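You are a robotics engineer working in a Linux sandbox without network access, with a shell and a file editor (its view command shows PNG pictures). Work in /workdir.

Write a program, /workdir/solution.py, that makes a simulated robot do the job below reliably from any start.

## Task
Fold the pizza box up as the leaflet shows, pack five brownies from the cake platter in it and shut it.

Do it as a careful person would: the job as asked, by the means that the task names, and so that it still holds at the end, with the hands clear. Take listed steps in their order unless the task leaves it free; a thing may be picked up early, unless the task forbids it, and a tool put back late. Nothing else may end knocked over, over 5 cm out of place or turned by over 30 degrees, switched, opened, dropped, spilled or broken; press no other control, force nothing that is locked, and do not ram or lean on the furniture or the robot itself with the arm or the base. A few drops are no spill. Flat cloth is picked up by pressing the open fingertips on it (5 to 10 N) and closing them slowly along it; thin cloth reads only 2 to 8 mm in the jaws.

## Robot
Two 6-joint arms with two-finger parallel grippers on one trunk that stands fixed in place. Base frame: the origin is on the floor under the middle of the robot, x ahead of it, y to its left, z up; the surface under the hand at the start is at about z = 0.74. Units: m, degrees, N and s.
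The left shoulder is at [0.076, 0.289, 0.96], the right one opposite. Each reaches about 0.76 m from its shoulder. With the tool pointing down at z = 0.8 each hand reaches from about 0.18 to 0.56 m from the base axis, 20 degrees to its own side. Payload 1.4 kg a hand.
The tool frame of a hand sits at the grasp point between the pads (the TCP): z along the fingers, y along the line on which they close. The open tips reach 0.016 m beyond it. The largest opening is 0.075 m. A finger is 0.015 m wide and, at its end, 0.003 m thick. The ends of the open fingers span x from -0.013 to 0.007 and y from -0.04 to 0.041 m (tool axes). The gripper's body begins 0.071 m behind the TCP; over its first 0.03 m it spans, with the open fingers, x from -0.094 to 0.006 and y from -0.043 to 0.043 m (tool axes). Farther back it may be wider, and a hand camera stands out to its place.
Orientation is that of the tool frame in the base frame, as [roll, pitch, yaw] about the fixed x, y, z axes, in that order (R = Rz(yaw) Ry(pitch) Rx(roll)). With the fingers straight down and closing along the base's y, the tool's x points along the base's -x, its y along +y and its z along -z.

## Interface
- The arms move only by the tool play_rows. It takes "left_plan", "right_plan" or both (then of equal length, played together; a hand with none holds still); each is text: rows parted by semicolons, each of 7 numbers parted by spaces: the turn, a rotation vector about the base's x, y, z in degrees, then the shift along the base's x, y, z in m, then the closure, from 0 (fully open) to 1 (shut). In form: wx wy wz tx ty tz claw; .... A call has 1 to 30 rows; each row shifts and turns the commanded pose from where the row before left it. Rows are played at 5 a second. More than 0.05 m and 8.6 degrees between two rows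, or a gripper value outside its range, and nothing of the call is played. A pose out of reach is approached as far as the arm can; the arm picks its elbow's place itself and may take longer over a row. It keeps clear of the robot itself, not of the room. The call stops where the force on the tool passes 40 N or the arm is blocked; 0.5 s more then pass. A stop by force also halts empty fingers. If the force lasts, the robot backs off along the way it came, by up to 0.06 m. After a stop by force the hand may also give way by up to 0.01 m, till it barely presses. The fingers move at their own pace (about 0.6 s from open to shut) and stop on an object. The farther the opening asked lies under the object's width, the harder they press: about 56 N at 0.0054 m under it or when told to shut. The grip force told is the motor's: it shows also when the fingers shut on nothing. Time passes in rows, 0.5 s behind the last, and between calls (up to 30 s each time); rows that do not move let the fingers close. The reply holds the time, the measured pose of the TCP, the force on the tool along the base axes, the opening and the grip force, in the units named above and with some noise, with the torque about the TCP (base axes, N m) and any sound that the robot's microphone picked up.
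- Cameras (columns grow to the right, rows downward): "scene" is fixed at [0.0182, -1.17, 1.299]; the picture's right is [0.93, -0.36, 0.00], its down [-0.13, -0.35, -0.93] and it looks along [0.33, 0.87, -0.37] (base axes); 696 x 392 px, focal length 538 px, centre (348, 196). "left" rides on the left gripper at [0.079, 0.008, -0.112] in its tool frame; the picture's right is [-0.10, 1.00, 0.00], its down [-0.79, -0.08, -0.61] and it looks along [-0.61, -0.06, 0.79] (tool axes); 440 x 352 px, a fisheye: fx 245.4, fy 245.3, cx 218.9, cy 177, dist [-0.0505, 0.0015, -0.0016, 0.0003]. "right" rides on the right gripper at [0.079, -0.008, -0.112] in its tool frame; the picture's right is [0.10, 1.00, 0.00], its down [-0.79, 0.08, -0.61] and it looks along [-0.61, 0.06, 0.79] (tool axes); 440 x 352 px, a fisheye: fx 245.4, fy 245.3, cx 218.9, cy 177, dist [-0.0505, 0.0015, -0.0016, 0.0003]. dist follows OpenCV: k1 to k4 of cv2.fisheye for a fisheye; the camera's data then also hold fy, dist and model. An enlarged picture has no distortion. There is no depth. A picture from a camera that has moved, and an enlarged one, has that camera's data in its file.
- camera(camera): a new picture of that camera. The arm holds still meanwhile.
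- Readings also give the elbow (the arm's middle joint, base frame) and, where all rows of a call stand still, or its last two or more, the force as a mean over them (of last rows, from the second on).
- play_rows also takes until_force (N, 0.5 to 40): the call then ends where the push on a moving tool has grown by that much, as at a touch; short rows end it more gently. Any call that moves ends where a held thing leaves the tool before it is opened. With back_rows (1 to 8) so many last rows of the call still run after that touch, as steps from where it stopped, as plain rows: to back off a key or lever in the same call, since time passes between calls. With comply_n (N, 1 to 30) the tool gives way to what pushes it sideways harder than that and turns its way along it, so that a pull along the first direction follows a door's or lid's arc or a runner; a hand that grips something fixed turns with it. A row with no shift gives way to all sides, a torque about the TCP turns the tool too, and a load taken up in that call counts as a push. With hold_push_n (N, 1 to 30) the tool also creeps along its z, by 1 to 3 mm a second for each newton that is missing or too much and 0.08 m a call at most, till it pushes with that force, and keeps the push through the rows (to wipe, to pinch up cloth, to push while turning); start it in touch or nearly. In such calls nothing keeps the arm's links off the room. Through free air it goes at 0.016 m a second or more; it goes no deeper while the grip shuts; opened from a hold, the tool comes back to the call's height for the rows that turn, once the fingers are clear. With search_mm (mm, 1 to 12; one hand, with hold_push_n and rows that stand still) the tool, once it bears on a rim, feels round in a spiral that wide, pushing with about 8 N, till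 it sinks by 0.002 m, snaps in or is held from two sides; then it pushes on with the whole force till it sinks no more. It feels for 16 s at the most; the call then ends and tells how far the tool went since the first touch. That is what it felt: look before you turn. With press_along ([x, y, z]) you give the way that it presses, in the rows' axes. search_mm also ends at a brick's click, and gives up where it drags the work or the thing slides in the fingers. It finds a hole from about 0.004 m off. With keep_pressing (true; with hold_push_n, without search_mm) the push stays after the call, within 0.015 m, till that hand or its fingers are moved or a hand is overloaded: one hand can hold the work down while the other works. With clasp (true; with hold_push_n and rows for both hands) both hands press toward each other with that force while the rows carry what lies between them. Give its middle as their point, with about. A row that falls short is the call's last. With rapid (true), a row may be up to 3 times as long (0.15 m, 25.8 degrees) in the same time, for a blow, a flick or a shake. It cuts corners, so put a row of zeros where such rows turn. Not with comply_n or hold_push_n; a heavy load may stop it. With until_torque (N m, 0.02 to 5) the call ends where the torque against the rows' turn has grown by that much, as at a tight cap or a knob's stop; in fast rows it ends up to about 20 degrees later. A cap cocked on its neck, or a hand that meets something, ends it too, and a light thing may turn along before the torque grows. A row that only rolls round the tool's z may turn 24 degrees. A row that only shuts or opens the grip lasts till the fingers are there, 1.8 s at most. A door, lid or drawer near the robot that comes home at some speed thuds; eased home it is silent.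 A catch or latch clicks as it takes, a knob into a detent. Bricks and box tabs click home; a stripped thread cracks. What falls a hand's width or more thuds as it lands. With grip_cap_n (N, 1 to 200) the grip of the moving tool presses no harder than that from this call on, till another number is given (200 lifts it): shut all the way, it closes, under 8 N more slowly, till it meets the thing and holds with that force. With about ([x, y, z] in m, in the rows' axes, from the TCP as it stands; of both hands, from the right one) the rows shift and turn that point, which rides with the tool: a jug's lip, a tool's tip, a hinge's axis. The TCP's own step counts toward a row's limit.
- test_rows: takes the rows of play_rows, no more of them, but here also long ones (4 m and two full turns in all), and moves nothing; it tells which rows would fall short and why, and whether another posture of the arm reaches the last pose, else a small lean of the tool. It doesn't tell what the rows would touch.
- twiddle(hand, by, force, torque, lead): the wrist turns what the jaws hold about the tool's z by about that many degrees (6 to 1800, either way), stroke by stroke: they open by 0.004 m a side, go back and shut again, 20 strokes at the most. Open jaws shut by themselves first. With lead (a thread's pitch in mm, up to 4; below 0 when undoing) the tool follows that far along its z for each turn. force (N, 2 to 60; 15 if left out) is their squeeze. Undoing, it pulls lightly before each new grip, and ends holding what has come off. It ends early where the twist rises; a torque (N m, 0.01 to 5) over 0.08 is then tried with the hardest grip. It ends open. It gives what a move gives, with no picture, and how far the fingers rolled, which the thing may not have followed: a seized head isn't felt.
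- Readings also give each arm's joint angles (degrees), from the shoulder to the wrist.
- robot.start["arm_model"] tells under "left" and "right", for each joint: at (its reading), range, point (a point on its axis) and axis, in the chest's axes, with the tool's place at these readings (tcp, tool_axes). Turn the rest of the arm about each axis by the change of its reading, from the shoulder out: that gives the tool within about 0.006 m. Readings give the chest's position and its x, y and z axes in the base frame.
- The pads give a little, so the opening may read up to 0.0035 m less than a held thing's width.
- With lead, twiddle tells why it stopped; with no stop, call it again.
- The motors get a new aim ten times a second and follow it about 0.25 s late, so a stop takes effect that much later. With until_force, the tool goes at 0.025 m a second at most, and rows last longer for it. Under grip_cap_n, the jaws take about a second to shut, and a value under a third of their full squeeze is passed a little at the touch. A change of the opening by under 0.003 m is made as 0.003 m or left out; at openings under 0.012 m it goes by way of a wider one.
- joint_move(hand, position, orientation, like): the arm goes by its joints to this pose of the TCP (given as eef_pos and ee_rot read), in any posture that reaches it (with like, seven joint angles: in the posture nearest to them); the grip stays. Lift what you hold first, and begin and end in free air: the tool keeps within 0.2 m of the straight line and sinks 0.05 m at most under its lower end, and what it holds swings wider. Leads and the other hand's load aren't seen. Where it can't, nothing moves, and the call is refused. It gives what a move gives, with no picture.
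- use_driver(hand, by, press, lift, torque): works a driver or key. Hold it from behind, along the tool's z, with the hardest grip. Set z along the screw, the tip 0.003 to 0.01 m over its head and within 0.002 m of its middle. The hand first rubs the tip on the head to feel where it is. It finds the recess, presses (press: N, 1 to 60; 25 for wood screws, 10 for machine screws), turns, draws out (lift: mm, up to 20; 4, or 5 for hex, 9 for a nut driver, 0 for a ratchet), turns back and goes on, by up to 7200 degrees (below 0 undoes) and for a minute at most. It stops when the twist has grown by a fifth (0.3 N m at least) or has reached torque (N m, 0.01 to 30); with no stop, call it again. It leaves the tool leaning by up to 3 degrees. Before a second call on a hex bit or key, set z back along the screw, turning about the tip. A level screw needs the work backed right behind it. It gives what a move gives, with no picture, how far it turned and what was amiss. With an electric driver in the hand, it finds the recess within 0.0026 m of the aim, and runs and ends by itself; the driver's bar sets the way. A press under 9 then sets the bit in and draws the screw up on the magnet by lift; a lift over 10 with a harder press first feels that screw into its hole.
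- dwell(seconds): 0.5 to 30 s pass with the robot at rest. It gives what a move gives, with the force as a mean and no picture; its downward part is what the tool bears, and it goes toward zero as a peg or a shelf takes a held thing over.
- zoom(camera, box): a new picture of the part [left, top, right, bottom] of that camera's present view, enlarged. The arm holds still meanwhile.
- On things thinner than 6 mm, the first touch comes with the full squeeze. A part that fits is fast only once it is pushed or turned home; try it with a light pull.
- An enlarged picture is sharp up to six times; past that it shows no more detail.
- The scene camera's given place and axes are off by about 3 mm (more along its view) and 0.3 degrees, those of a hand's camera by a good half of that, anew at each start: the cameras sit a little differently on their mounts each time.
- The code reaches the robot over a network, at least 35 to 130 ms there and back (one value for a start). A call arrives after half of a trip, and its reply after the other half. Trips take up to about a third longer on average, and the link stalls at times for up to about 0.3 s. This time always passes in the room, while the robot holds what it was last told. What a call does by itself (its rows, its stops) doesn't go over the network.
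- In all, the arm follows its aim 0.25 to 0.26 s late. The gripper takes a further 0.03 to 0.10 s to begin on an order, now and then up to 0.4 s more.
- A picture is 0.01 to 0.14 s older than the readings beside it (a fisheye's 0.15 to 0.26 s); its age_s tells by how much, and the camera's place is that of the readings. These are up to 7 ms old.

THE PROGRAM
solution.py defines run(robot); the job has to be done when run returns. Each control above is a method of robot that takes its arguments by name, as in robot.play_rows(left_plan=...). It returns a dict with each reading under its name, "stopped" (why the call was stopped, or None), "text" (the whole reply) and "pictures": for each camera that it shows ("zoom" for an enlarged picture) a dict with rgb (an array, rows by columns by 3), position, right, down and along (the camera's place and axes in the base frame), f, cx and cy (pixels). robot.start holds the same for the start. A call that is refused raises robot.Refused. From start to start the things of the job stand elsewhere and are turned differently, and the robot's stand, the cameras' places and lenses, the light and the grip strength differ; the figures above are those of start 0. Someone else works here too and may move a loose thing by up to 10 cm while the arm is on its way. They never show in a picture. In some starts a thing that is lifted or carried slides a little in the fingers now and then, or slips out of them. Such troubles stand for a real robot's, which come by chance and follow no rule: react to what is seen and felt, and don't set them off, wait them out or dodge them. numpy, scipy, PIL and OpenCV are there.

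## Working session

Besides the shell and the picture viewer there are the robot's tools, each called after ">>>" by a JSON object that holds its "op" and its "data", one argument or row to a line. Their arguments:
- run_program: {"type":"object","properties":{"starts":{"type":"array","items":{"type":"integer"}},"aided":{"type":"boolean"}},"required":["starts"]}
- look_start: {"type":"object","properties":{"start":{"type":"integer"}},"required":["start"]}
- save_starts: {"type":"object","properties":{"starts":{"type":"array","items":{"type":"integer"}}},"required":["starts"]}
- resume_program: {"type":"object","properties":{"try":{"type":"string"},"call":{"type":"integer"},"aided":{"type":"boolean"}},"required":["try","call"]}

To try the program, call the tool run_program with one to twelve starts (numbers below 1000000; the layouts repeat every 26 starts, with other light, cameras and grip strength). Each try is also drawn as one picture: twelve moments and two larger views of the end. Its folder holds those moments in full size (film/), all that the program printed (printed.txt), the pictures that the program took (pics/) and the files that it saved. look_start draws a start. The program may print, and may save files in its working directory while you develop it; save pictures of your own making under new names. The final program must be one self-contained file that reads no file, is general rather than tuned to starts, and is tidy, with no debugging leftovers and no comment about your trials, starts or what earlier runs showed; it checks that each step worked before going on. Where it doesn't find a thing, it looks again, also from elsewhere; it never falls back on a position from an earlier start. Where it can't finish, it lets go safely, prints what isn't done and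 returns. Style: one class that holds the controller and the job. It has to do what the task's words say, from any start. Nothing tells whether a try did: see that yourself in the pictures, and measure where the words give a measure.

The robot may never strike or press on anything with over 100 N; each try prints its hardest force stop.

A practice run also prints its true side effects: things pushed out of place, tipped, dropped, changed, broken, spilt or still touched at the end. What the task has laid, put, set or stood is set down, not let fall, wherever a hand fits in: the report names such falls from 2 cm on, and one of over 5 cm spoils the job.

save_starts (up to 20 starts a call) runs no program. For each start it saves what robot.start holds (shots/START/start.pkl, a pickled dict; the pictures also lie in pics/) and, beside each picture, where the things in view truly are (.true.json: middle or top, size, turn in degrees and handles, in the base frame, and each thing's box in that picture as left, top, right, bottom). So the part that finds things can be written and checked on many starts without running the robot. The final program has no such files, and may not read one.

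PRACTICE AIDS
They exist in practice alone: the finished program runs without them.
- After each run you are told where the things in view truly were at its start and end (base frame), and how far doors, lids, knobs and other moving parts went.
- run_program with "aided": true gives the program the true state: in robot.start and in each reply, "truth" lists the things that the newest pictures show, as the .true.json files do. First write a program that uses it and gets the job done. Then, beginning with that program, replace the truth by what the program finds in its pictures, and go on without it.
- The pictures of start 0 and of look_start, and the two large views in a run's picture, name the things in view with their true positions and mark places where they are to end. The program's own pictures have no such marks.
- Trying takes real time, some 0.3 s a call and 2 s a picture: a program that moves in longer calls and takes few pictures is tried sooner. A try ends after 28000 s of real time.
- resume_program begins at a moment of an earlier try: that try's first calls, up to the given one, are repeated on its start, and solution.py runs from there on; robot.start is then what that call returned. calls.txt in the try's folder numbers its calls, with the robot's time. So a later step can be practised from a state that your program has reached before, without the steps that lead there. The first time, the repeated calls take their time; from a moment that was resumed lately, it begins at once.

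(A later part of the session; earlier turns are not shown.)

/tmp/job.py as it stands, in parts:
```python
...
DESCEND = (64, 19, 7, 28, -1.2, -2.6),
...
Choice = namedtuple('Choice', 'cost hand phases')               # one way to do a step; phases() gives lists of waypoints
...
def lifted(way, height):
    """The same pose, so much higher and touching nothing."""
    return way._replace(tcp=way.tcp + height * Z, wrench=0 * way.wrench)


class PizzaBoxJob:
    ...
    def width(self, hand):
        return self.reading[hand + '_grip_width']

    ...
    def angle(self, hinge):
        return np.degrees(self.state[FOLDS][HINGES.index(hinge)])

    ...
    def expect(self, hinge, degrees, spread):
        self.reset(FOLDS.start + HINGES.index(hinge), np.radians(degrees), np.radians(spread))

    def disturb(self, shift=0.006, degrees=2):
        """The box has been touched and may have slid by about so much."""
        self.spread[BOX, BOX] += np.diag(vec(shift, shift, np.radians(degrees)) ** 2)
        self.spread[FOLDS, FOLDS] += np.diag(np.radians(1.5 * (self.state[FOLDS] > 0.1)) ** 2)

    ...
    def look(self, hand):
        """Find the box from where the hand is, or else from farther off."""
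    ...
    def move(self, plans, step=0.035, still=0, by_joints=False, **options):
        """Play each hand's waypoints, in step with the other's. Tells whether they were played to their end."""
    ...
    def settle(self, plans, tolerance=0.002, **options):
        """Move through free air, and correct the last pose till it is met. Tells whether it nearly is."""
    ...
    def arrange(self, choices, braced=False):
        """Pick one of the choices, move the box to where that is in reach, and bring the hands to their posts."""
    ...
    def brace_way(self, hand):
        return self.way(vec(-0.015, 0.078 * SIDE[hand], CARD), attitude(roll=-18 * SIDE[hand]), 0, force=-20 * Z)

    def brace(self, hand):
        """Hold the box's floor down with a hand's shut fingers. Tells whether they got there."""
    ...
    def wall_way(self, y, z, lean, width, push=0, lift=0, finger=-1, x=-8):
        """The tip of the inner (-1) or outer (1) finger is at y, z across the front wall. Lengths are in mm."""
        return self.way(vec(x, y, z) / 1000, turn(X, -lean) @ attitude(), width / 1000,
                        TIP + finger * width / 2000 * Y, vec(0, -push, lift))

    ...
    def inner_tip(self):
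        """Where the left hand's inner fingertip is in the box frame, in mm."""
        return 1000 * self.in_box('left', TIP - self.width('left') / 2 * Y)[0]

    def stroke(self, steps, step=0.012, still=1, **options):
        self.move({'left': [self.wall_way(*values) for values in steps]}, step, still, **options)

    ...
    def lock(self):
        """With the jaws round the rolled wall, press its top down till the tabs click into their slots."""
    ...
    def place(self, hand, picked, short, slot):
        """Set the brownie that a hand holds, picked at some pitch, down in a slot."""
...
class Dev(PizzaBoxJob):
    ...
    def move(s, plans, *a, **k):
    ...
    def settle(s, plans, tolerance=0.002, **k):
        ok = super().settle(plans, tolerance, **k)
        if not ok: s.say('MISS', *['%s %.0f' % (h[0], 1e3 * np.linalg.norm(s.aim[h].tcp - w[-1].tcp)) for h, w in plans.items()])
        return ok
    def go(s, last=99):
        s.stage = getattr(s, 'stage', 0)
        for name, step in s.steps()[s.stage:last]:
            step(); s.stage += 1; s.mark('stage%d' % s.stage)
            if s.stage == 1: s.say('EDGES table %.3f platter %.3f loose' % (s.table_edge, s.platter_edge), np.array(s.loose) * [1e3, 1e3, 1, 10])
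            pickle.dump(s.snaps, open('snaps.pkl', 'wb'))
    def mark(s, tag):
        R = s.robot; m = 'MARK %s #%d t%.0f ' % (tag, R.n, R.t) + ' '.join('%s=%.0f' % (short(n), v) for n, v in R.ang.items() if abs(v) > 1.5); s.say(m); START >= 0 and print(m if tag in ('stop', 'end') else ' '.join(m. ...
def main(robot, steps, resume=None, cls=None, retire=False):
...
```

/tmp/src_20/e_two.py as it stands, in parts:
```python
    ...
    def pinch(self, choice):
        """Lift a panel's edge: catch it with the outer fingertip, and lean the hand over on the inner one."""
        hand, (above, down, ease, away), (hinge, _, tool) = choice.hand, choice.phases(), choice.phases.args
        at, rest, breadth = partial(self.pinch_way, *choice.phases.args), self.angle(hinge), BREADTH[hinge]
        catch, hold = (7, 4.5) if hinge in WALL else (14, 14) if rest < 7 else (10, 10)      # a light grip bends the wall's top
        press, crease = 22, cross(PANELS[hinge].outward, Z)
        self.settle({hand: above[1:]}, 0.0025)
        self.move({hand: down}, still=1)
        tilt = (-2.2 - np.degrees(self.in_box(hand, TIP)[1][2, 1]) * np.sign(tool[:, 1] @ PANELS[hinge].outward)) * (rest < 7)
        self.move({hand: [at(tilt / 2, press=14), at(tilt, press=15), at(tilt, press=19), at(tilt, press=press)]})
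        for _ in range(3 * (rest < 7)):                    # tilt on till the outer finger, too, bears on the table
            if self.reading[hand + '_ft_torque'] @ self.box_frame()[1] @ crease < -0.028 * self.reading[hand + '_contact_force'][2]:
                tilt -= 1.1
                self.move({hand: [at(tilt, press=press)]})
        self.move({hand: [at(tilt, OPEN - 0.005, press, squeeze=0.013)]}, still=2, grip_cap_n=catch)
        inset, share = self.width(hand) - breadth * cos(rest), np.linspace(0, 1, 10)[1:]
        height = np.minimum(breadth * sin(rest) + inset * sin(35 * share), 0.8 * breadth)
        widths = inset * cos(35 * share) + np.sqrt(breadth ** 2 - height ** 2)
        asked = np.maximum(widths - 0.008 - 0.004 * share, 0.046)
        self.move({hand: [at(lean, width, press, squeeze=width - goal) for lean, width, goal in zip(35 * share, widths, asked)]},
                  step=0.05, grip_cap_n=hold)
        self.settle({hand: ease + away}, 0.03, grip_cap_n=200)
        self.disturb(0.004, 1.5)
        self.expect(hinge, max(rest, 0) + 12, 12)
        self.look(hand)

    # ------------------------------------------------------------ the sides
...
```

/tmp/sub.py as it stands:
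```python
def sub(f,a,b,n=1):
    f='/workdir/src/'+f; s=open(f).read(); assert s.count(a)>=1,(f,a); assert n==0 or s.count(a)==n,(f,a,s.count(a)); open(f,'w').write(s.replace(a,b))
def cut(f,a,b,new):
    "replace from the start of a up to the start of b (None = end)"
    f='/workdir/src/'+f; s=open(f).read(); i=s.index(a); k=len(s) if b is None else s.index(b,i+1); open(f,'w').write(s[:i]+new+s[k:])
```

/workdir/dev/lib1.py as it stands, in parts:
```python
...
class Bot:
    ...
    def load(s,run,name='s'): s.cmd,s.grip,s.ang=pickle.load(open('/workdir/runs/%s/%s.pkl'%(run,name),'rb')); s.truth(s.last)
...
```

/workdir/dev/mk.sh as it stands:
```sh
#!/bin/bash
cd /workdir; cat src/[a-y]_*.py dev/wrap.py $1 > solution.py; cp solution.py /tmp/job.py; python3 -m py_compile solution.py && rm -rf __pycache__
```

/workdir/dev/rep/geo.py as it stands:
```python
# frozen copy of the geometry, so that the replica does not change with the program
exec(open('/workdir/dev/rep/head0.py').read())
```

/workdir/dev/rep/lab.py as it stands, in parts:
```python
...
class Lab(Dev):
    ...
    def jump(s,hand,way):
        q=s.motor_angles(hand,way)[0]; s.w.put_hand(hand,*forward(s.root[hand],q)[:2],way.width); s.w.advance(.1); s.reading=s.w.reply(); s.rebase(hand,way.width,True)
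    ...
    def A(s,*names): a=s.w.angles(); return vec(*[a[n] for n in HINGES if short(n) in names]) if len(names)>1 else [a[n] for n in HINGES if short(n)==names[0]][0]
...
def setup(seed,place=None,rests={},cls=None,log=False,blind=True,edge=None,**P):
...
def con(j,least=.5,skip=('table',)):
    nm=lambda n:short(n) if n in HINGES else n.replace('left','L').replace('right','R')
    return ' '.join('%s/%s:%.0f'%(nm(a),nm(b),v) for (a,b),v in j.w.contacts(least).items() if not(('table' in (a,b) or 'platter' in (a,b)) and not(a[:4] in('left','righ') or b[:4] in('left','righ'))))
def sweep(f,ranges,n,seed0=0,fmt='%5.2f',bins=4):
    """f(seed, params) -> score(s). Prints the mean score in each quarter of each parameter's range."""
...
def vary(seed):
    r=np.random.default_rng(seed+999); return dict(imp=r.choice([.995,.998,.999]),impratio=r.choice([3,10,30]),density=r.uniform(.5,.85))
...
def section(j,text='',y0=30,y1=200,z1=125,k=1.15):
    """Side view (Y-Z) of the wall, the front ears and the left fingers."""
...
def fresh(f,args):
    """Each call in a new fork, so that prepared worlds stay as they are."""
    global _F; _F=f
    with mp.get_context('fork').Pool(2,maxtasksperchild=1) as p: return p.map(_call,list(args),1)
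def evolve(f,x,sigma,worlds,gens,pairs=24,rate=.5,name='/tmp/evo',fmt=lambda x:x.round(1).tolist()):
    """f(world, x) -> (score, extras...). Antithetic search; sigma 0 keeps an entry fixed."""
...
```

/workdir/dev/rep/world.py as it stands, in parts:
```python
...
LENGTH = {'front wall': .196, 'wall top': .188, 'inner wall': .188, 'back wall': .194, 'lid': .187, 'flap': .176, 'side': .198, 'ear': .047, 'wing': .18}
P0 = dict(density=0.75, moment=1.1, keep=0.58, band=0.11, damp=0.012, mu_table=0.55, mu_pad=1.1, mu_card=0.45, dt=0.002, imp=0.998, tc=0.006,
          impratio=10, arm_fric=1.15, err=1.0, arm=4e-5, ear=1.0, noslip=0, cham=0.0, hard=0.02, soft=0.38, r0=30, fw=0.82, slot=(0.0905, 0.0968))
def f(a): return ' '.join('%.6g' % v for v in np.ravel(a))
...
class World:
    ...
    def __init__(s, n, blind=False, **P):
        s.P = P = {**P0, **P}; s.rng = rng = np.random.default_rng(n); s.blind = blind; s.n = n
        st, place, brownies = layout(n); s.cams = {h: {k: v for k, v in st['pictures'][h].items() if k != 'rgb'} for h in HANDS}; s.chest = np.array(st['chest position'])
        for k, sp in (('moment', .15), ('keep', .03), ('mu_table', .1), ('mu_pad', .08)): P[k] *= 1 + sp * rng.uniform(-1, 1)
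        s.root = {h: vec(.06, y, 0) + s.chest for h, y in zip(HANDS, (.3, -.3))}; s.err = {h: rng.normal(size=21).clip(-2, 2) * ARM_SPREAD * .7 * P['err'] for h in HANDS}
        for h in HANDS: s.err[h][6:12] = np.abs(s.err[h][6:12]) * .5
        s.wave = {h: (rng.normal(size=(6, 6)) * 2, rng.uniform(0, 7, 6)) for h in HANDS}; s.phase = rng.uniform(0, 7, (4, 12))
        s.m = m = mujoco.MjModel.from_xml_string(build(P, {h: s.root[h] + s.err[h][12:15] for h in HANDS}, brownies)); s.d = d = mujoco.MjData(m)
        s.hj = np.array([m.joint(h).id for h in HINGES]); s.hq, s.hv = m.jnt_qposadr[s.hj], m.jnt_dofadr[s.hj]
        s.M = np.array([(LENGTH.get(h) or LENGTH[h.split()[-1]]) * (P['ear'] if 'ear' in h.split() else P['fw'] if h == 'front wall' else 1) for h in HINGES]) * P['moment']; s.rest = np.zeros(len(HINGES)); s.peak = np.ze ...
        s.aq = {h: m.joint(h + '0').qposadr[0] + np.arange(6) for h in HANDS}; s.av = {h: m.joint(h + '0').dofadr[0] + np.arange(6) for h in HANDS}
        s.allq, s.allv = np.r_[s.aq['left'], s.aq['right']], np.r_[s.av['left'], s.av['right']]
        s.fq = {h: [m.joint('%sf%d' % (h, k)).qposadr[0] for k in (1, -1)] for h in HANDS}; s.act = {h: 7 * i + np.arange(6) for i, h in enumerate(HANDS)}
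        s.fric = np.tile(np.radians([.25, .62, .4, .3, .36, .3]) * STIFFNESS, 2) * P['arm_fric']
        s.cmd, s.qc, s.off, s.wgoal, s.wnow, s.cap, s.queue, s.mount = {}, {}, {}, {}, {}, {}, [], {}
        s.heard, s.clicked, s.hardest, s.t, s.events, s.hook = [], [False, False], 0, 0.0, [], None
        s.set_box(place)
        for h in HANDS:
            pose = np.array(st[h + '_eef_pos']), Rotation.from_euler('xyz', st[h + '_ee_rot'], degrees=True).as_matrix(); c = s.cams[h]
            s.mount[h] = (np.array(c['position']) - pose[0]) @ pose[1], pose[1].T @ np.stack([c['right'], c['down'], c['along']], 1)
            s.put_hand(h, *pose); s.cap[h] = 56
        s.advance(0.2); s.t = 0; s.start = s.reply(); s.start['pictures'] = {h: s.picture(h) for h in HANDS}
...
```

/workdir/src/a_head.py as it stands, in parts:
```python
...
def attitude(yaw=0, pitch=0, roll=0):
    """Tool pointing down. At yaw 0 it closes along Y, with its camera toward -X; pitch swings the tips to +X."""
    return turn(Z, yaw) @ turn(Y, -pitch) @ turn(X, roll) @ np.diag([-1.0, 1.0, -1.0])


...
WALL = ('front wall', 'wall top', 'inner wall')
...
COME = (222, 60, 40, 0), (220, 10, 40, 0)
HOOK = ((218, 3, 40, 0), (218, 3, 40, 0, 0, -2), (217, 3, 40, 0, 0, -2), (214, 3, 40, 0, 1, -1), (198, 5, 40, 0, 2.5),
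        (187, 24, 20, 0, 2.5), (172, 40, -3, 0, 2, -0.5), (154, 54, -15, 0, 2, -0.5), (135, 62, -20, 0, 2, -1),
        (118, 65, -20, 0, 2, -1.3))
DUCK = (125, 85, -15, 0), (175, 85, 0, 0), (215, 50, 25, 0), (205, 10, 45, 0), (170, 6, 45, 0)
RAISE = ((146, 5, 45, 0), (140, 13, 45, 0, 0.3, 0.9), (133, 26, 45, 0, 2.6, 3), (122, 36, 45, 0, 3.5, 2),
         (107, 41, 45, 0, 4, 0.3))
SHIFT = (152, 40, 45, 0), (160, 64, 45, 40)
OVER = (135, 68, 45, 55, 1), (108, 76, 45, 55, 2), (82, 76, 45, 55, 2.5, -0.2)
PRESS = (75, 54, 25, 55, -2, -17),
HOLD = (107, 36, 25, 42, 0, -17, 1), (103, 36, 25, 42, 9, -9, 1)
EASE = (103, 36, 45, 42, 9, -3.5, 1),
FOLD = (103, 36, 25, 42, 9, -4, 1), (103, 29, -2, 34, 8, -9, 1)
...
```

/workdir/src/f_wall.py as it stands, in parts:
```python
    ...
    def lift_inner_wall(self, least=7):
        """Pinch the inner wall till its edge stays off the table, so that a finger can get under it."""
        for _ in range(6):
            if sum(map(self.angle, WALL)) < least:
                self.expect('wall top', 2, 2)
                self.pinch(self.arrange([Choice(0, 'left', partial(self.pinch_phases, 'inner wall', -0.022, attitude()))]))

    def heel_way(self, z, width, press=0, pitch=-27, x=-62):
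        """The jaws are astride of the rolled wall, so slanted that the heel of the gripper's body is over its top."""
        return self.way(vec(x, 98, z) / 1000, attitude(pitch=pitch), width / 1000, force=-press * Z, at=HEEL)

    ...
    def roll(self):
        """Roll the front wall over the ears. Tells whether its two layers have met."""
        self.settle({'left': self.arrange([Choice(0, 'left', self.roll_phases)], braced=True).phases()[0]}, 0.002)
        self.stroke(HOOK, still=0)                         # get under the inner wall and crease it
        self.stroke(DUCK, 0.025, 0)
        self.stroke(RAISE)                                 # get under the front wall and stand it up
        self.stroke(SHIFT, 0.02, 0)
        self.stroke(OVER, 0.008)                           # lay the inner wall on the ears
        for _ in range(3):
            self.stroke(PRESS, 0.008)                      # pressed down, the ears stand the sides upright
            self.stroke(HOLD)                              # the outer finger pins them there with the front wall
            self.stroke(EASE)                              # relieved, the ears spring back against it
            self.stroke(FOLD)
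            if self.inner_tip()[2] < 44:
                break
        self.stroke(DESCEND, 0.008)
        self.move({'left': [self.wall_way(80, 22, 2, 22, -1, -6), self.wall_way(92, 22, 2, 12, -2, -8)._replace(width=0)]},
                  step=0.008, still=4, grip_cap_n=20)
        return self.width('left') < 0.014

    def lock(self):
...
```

```bash
cd /workdir; sed -i "s/P\['fw'\] if h == 'front wall' else 1)/P['fw'] if h == 'front wall' else P['side'] if 'side' in h else 1)/; s/arm=4e-5, ear=1.0,/arm=4e-5, ear=1.0, side=1.0,/" dev/rep/world.py; cat > /tmp/c1.py <<'E'
exec(open('/workdir/dev/rep/lab.py').read())
OLD=((150,58,-15,0),(185,38,15,0),(192,12,40,0),(170,6,45,0))
REAL=np.array([[22,78,22,66,72,126,64],[76,50,11,87,72,82,77],[86,66,18,117,77,65,60],[93,68,16,130,82,59,55],[91,54,10,104,82,69,66],[92,49,42,110,82,60,54],[72,68,55,88,89,73,45]])
def f(seed,k,say=False):
    r=np.random.default_rng(seed); u=r.uniform
    j=setup(seed,(.37,0,0),dict(fS=75,nS=76,fFE=66,nFE=65,fBE=88,nBE=88,FW=0,WT=11,IW=4),edge=.58,**{**k,'r0':30},**vary(seed))
    j.jump('right',lifted(j.brace_way('right'),.02)); j.jump('left',lifted(j.wall_way(*COME[1]),.01)); j.brace('right'); j.settle({'left':[j.wall_way(*COME[1])]},.002); T=[]
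    def note(): T.append(np.r_[j.A('FW','WT','IW'),j.A('fFE','nFE').mean(),j.A('fS','nS').mean(),j.inner_tip()[1:]])
    j.stroke(HOOK); note(); j.stroke(OLD,.025,0); j.stroke(RAISE); j.stroke(SHIFT,.02,0); j.stroke(OVER,.008); note()
    j.stroke(PRESS,.008); note(); j.stroke(HOLD); note(); j.stroke(EASE); note(); j.stroke(FOLD); note(); j.stroke(PRESS,.008); note()
    D=np.array(T)-REAL
    if say: print(np.array(T).round().astype(int))
    W=np.ones((7,7)); W[:,4]=2; W[[0,1,4,5],4]=0; E=np.minimum(np.abs(D)*W,25)
    return E.mean(),E[2:5].mean(),E[5:].mean(),T[2][4]
if __name__=='__main__':
    sweep(f,dict(mu_card=(.45,1.05),side=(.8,1.8),ear=(.6,1.6),moment=(.85,1.4),mu_pad=(.9,1.3),fw=(.7,1.1),band=(.06,.2),soft=(.25,.5)),200,100,fmt="%4.1f")
    K,S,ok=pickle.load(open('/tmp/sweep.pkl','rb'))
    for i in np.argsort(S[:,0])[:10]: print(S[i].round(1),{k:round(v,2) for k,v in K[i].items()})
E
python3 /tmp/c1.py
```

```text
n 200 of 200 mean  8.0  7.4 12.2 77.8 290s
mu_card  (0.45,1.05)         8.2  6.7  8.2  9.2 |  8.2  5.4  7.5  8.7 | 11.9 10.8 12.7 13.9 | 84.6 77.3 74.4 72.8
side     (0.8,1.8)           7.6  8.1  8.8  7.7 |  6.8  7.3  8.4  7.2 | 12.0 12.3 13.1 11.5 | 77.6 76.5 78.1 79.3
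ear      (0.6,1.6)           8.9  8.3  7.5  7.4 |  8.6  7.9  6.5  6.6 | 13.3 12.1 11.7 11.7 | 78.9 78.0 77.5 76.6
moment   (0.85,1.4)          8.4  8.1  7.4  8.3 |  7.8  7.5  6.8  7.6 | 12.6 12.3 11.4 12.7 | 78.6 78.4 78.4 76.0
mu_pad   (0.9,1.3)           9.4  8.3  7.4  7.0 |  9.3  7.8  6.5  5.9 | 13.4 12.6 11.6 11.2 | 78.4 77.0 77.9 77.8
fw       (0.7,1.1)           6.9  6.9  7.3 11.1 |  5.7  5.8  6.6 11.5 | 11.2 11.2 11.3 15.2 | 78.2 78.5 78.5 75.7
band     (0.06,0.2)          7.1  8.1  8.6  8.3 |  6.3  7.6  8.0  7.6 | 11.1 12.1 13.0 12.7 | 79.3 77.6 76.7 77.6
soft     (0.25,0.5)          7.6  8.0  7.6  9.1 |  7.0  7.3  7.0  8.4 | 11.7 12.3 11.4 13.7 | 78.0 77.4 78.8 76.7
[ 2.5  1.5  4.  75.2] {'mu_card': 0.66, 'side': 1.76, 'ear': 1.31, 'moment': 1.28, 'mu_pad': 1.16, 'fw': 1.1, 'band': 0.11, 'soft': 0.34}
[ 2.5  2.5  2.8 75.4] {'mu_card': 0.89, 'side': 1.27, 'ear': 1.26, 'moment': 1.37, 'mu_pad': 0.9, 'fw': 0.98, 'band': 0.06, 'soft': 0.27}
[ 2.9  2.6  3.6 77.5] {'mu_card': 0.76, 'side': 1.66, 'ear': 1.32, 'moment': 1.24, 'mu_pad': 1.07, 'fw': 0.95, 'band': 0.12, 'soft': 0.38}
[ 3.4  2.9  4.4 79.6] {'mu_card': 0.57, 'side': 1.54, 'ear': 1.53, 'moment': 1.37, 'mu_pad': 1.18, 'fw': 1.04, 'band': 0.08, 'soft': 0.36}
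[ 3.4  2.2  5.8 76.8] {'mu_card': 0.93, 'side': 1.69, 'ear': 1.37, 'moment': 1.29, 'mu_pad': 1.0, 'fw': 0.84, 'band': 0.08, 'soft': 0.38}
[ 3.5  3.7  3.2 76.1] {'mu_card': 0.74, 'side': 1.38, 'ear': 1.57, 'moment': 1.32, 'mu_pad': 0.91, 'fw': 0.73, 'band': 0.14, 'soft': 0.32}
[ 3.7  2.8  5.9 78.4] {'mu_card': 0.67, 'side': 1.52, 'ear': 1.03, 'moment': 1.06, 'mu_pad': 1.01, 'fw': 0.99, 'band': 0.11, 'soft': 0.33}
[ 3.8  3.1  6.2 74.7] {'mu_card': 0.75, 'side': 0.82, 'ear': 0.96, 'moment': 1.19, 'mu_pad': 1.14, 'fw': 1.08, 'band': 0.19, 'soft': 0.26}
[ 3.8  3.1  4.3 78.2] {'mu_card': 0.96, 'side': 1.23, 'ear': 0.95, 'moment': 1.01, 'mu_pad': 1.16, 'fw': 0.81, 'band': 0.08, 'soft': 0.4}
[ 4.1  3.4  5.7 73.9] {'mu_card': 0.62, 'side': 0.82, 'ear': 1.48, 'moment': 1.39, 'mu_pad': 1.26, 'fw': 0.85, 'band': 0.14, 'soft': 0.35}
```

```bash
cd /workdir; cat > /tmp/p.py <<'E'
exec(open('/tmp/sub.py').read())
sub('e_two.py',"(7, 4.5) if hinge in WALL","(6, 3.2) if hinge in WALL")
sub('e_two.py',"""        self.settle({hand: ease + away}, 0.03, grip_cap_n=200)
        self.disturb(0.004, 1.5)
        self.expect(hinge, max(rest, 0) + 12, 12)
        self.look(hand)
""","""        held = self.width(hand) > asked[-1] + 0.005
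        self.settle({hand: ease + away}, 0.03, grip_cap_n=200)
        self.disturb(0.004, 1.5)
        self.expect(hinge, max(rest, 0) + 12, 12)
        self.look(hand)
        return held
""")
sub('e_two.py','''and lean the hand over on the inner one."""''','''and lean the hand over on the inner one.
        Tells whether the edge stayed in the jaws."""''')
cut('f_wall.py','            if sum(map(self.angle, WALL)) < least:','    def heel_way','''            if sum(map(self.angle, WALL)) < least:
                self.expect('wall top', 2, 2)
                if self.pinch(self.arrange([Choice(0, 'left', partial(self.pinch_phases, 'inner wall', -0.022, attitude()))])):
                    self.expect('inner wall', max(self.angle('inner wall'), least), 3)

''')
sub('f_wall.py',"        return self.width('left') < 0.014\n","""        if 0.012 < self.width('left') < 0.022:
            self.move({'left': [self.aim['left']]}, still=4, grip_cap_n=35)
        return self.width('left') < 0.016
""")
E
python3 /tmp/p.py; cat > /tmp/x2.py <<'E'
class Exp(Dev):
    def FINGER(s, h): return -s.width(h) / 2 * Y * (h == 'left')
def steps(j):
    j.go(1); j.lift_inner_wall(); j.mark('pinch')
    j.settle({'left': j.arrange([Choice(0, 'left', j.roll_phases)], braced=True).phases()[0]}, 0.002)
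    j.stroke(HOOK[:6], still=0); j.stroke(HOOK[6:8], still=0); j.stroke(HOOK[8:], still=0); j.stroke(DUCK, 0.025, 0); j.mark('hook'); j.stroke(RAISE[:1]); j.stroke(RAISE[1:])
def run(robot): main(robot, steps, cls=Exp)
E
sleep 5; echo
```

```text
(no output)
```

```bash
cd /workdir; dev/mk.sh /tmp/x2.py; sed -i 's/moment=1.1, keep/moment=1.25, keep/; s/mu_card=0.45, dt/mu_card=0.72, dt/; s/ear=1.0, side=1.0,/ear=1.3, side=1.4,/; s/soft=0.38, r0=30, fw=0.82/soft=0.33, r0=30, fw=0.97/' dev/rep/world.py; cat > /tmp/s19.py <<'E'
exec(open('/workdir/dev/rep/lab.py').read())
KINDS='AAAmBBRR'
def prep(seed,log=False,kind=None):
    r=np.random.default_rng(seed); u=r.uniform; E=u(61,71); S=u(71,78); kind=kind or KINDS[seed%8]; FW=0
    WT,IW=dict(A=(u(8,14),u(0,3)),m=(u(5,10),u(5,11)),B=(u(0,2),u(9,14)),R=((38,66),(46,30),(5,45),(45,15),(25,50))[r.integers(5)])[kind]
    if kind=='R': FW=u(40,60); E=max(E,FW+22+u(0,12))
    j=setup(seed,(.37+u(-.025,.015),u(-.03,.03),u(-4,4)),dict(fS=S+u(-2,2)+1,nS=S+u(-2,2)+1,fFE=E+u(-3,3),nFE=E+u(-3,3),fBE=88,nBE=88,FW=FW,WT=WT,IW=IW),edge=.58,log=log,
            mu_card=u(.55,.9),mu_pad=u(.95,1.25),fw=u(.85,1.1),moment=u(1.1,1.4),band=u(.06,.13),soft=u(.27,.38),side=u(1.15,1.7),ear=u(1.05,1.5),**vary(seed))
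    j.jump('right',lifted(j.brace_way('right'),.02)); j.jump('left',lifted(j.wall_way(*COME[1]),.01)); j.brace('right')
    j.settle({'left':[j.wall_way(*COME[1])]},.002); j.clicks=0; return j
def ready(seed,**o):
    j=prep(seed,**o); j.stroke(HOOK,still=0); j.stroke(DUCK,.025,0); j.stroke(RAISE); j.stroke(SHIFT,.02,0); return j
full=lambda s:(tuple(s)+(0,0,-1)[len(s)-4:])
X0=np.array([full(s) for s in OVER+((78,68,38,52,1,-5),)+PRESS+HOLD+EASE+FOLD+DESCEND],float)
def rest(j,x,say=False,cycles=3,lock=False,film=0):
    T={}; p0=j.w.place()
    def note(t): T[t]=np.r_[j.A('FW','WT','IW'),j.A('fFE'),j.A('nFE'),j.A('fS'),j.A('nS'),j.inner_tip()[1:],1e3*np.hypot(*(j.w.place()-p0)[:2])]; say and print(t,T[t].round().astype(int),con(j).replace('floor/Rf-1','R')); film and section(j,t,y0=40,y1=170,z1=105,k=.95); return T[t]
    j.stroke(x[:4],.008); note('over'); worst=0
    for n in range(cycles):
        j.stroke(x[4:5],.008); note('press'); j.stroke(x[5:7]); a=note('hold'); j.stroke(x[7:8]); e=note('ease'); j.stroke(x[8:10]); b=note('fold'); worst=max(worst,a[3],a[4],b[3],b[4])
        if j.inner_tip()[2]<44: break
    j.stroke(x[10:11],.008); a=note('desc'); g=a[0]>70 and a[1]+a[2]>115 and max(a[3:5])<105
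    if g:
        j.move({'left':[j.wall_way(80,22,2,22,-1,-6),j.wall_way(92,22,2,12,-2,-8)._replace(width=0)]},step=.008,still=4,grip_cap_n=20); a=note('shut'); g=j.width('left')<.022 and a[0]>80
        if g and lock: j.move({'left':[j.aim['left']]},still=4,grip_cap_n=35); j.lock(); note('lock')
    return .8*g+.2*g*min(a[1],70)/70-.08*n-.004*max(worst-115,0)-.012*min(max(a[-1]-4,0),25)+.1*(1-g)*min(a[:3].sum()/200,1),g,n,a[-1],j.clicks>1
if __name__=='__main__':
    W=[ready(s) for s in range(400,456)]
    R=np.array(fresh(lambda w:rest(W[w],X0),range(56)),float); print([(k,R[i::8,1].sum()) for i,k in enumerate(KINDS)],R.mean(0),flush=True)
    sg=np.tile([3,3,5,4,1,1.2,0],(len(X0),1)).astype(float); sg[:3,4:6]=.4
    evolve(lambda w,x:rest(W[w],x),X0,sg,56,200,pairs=28,rate=.6,name='/tmp/evo19')
E
rm -f /tmp/evo19.stop; cp /tmp/job.py /tmp/job_19.py; nohup python3 /tmp/s19.py > /tmp/evo19.log 2>&1 &
sleep 3
```

```text
(no output)
```

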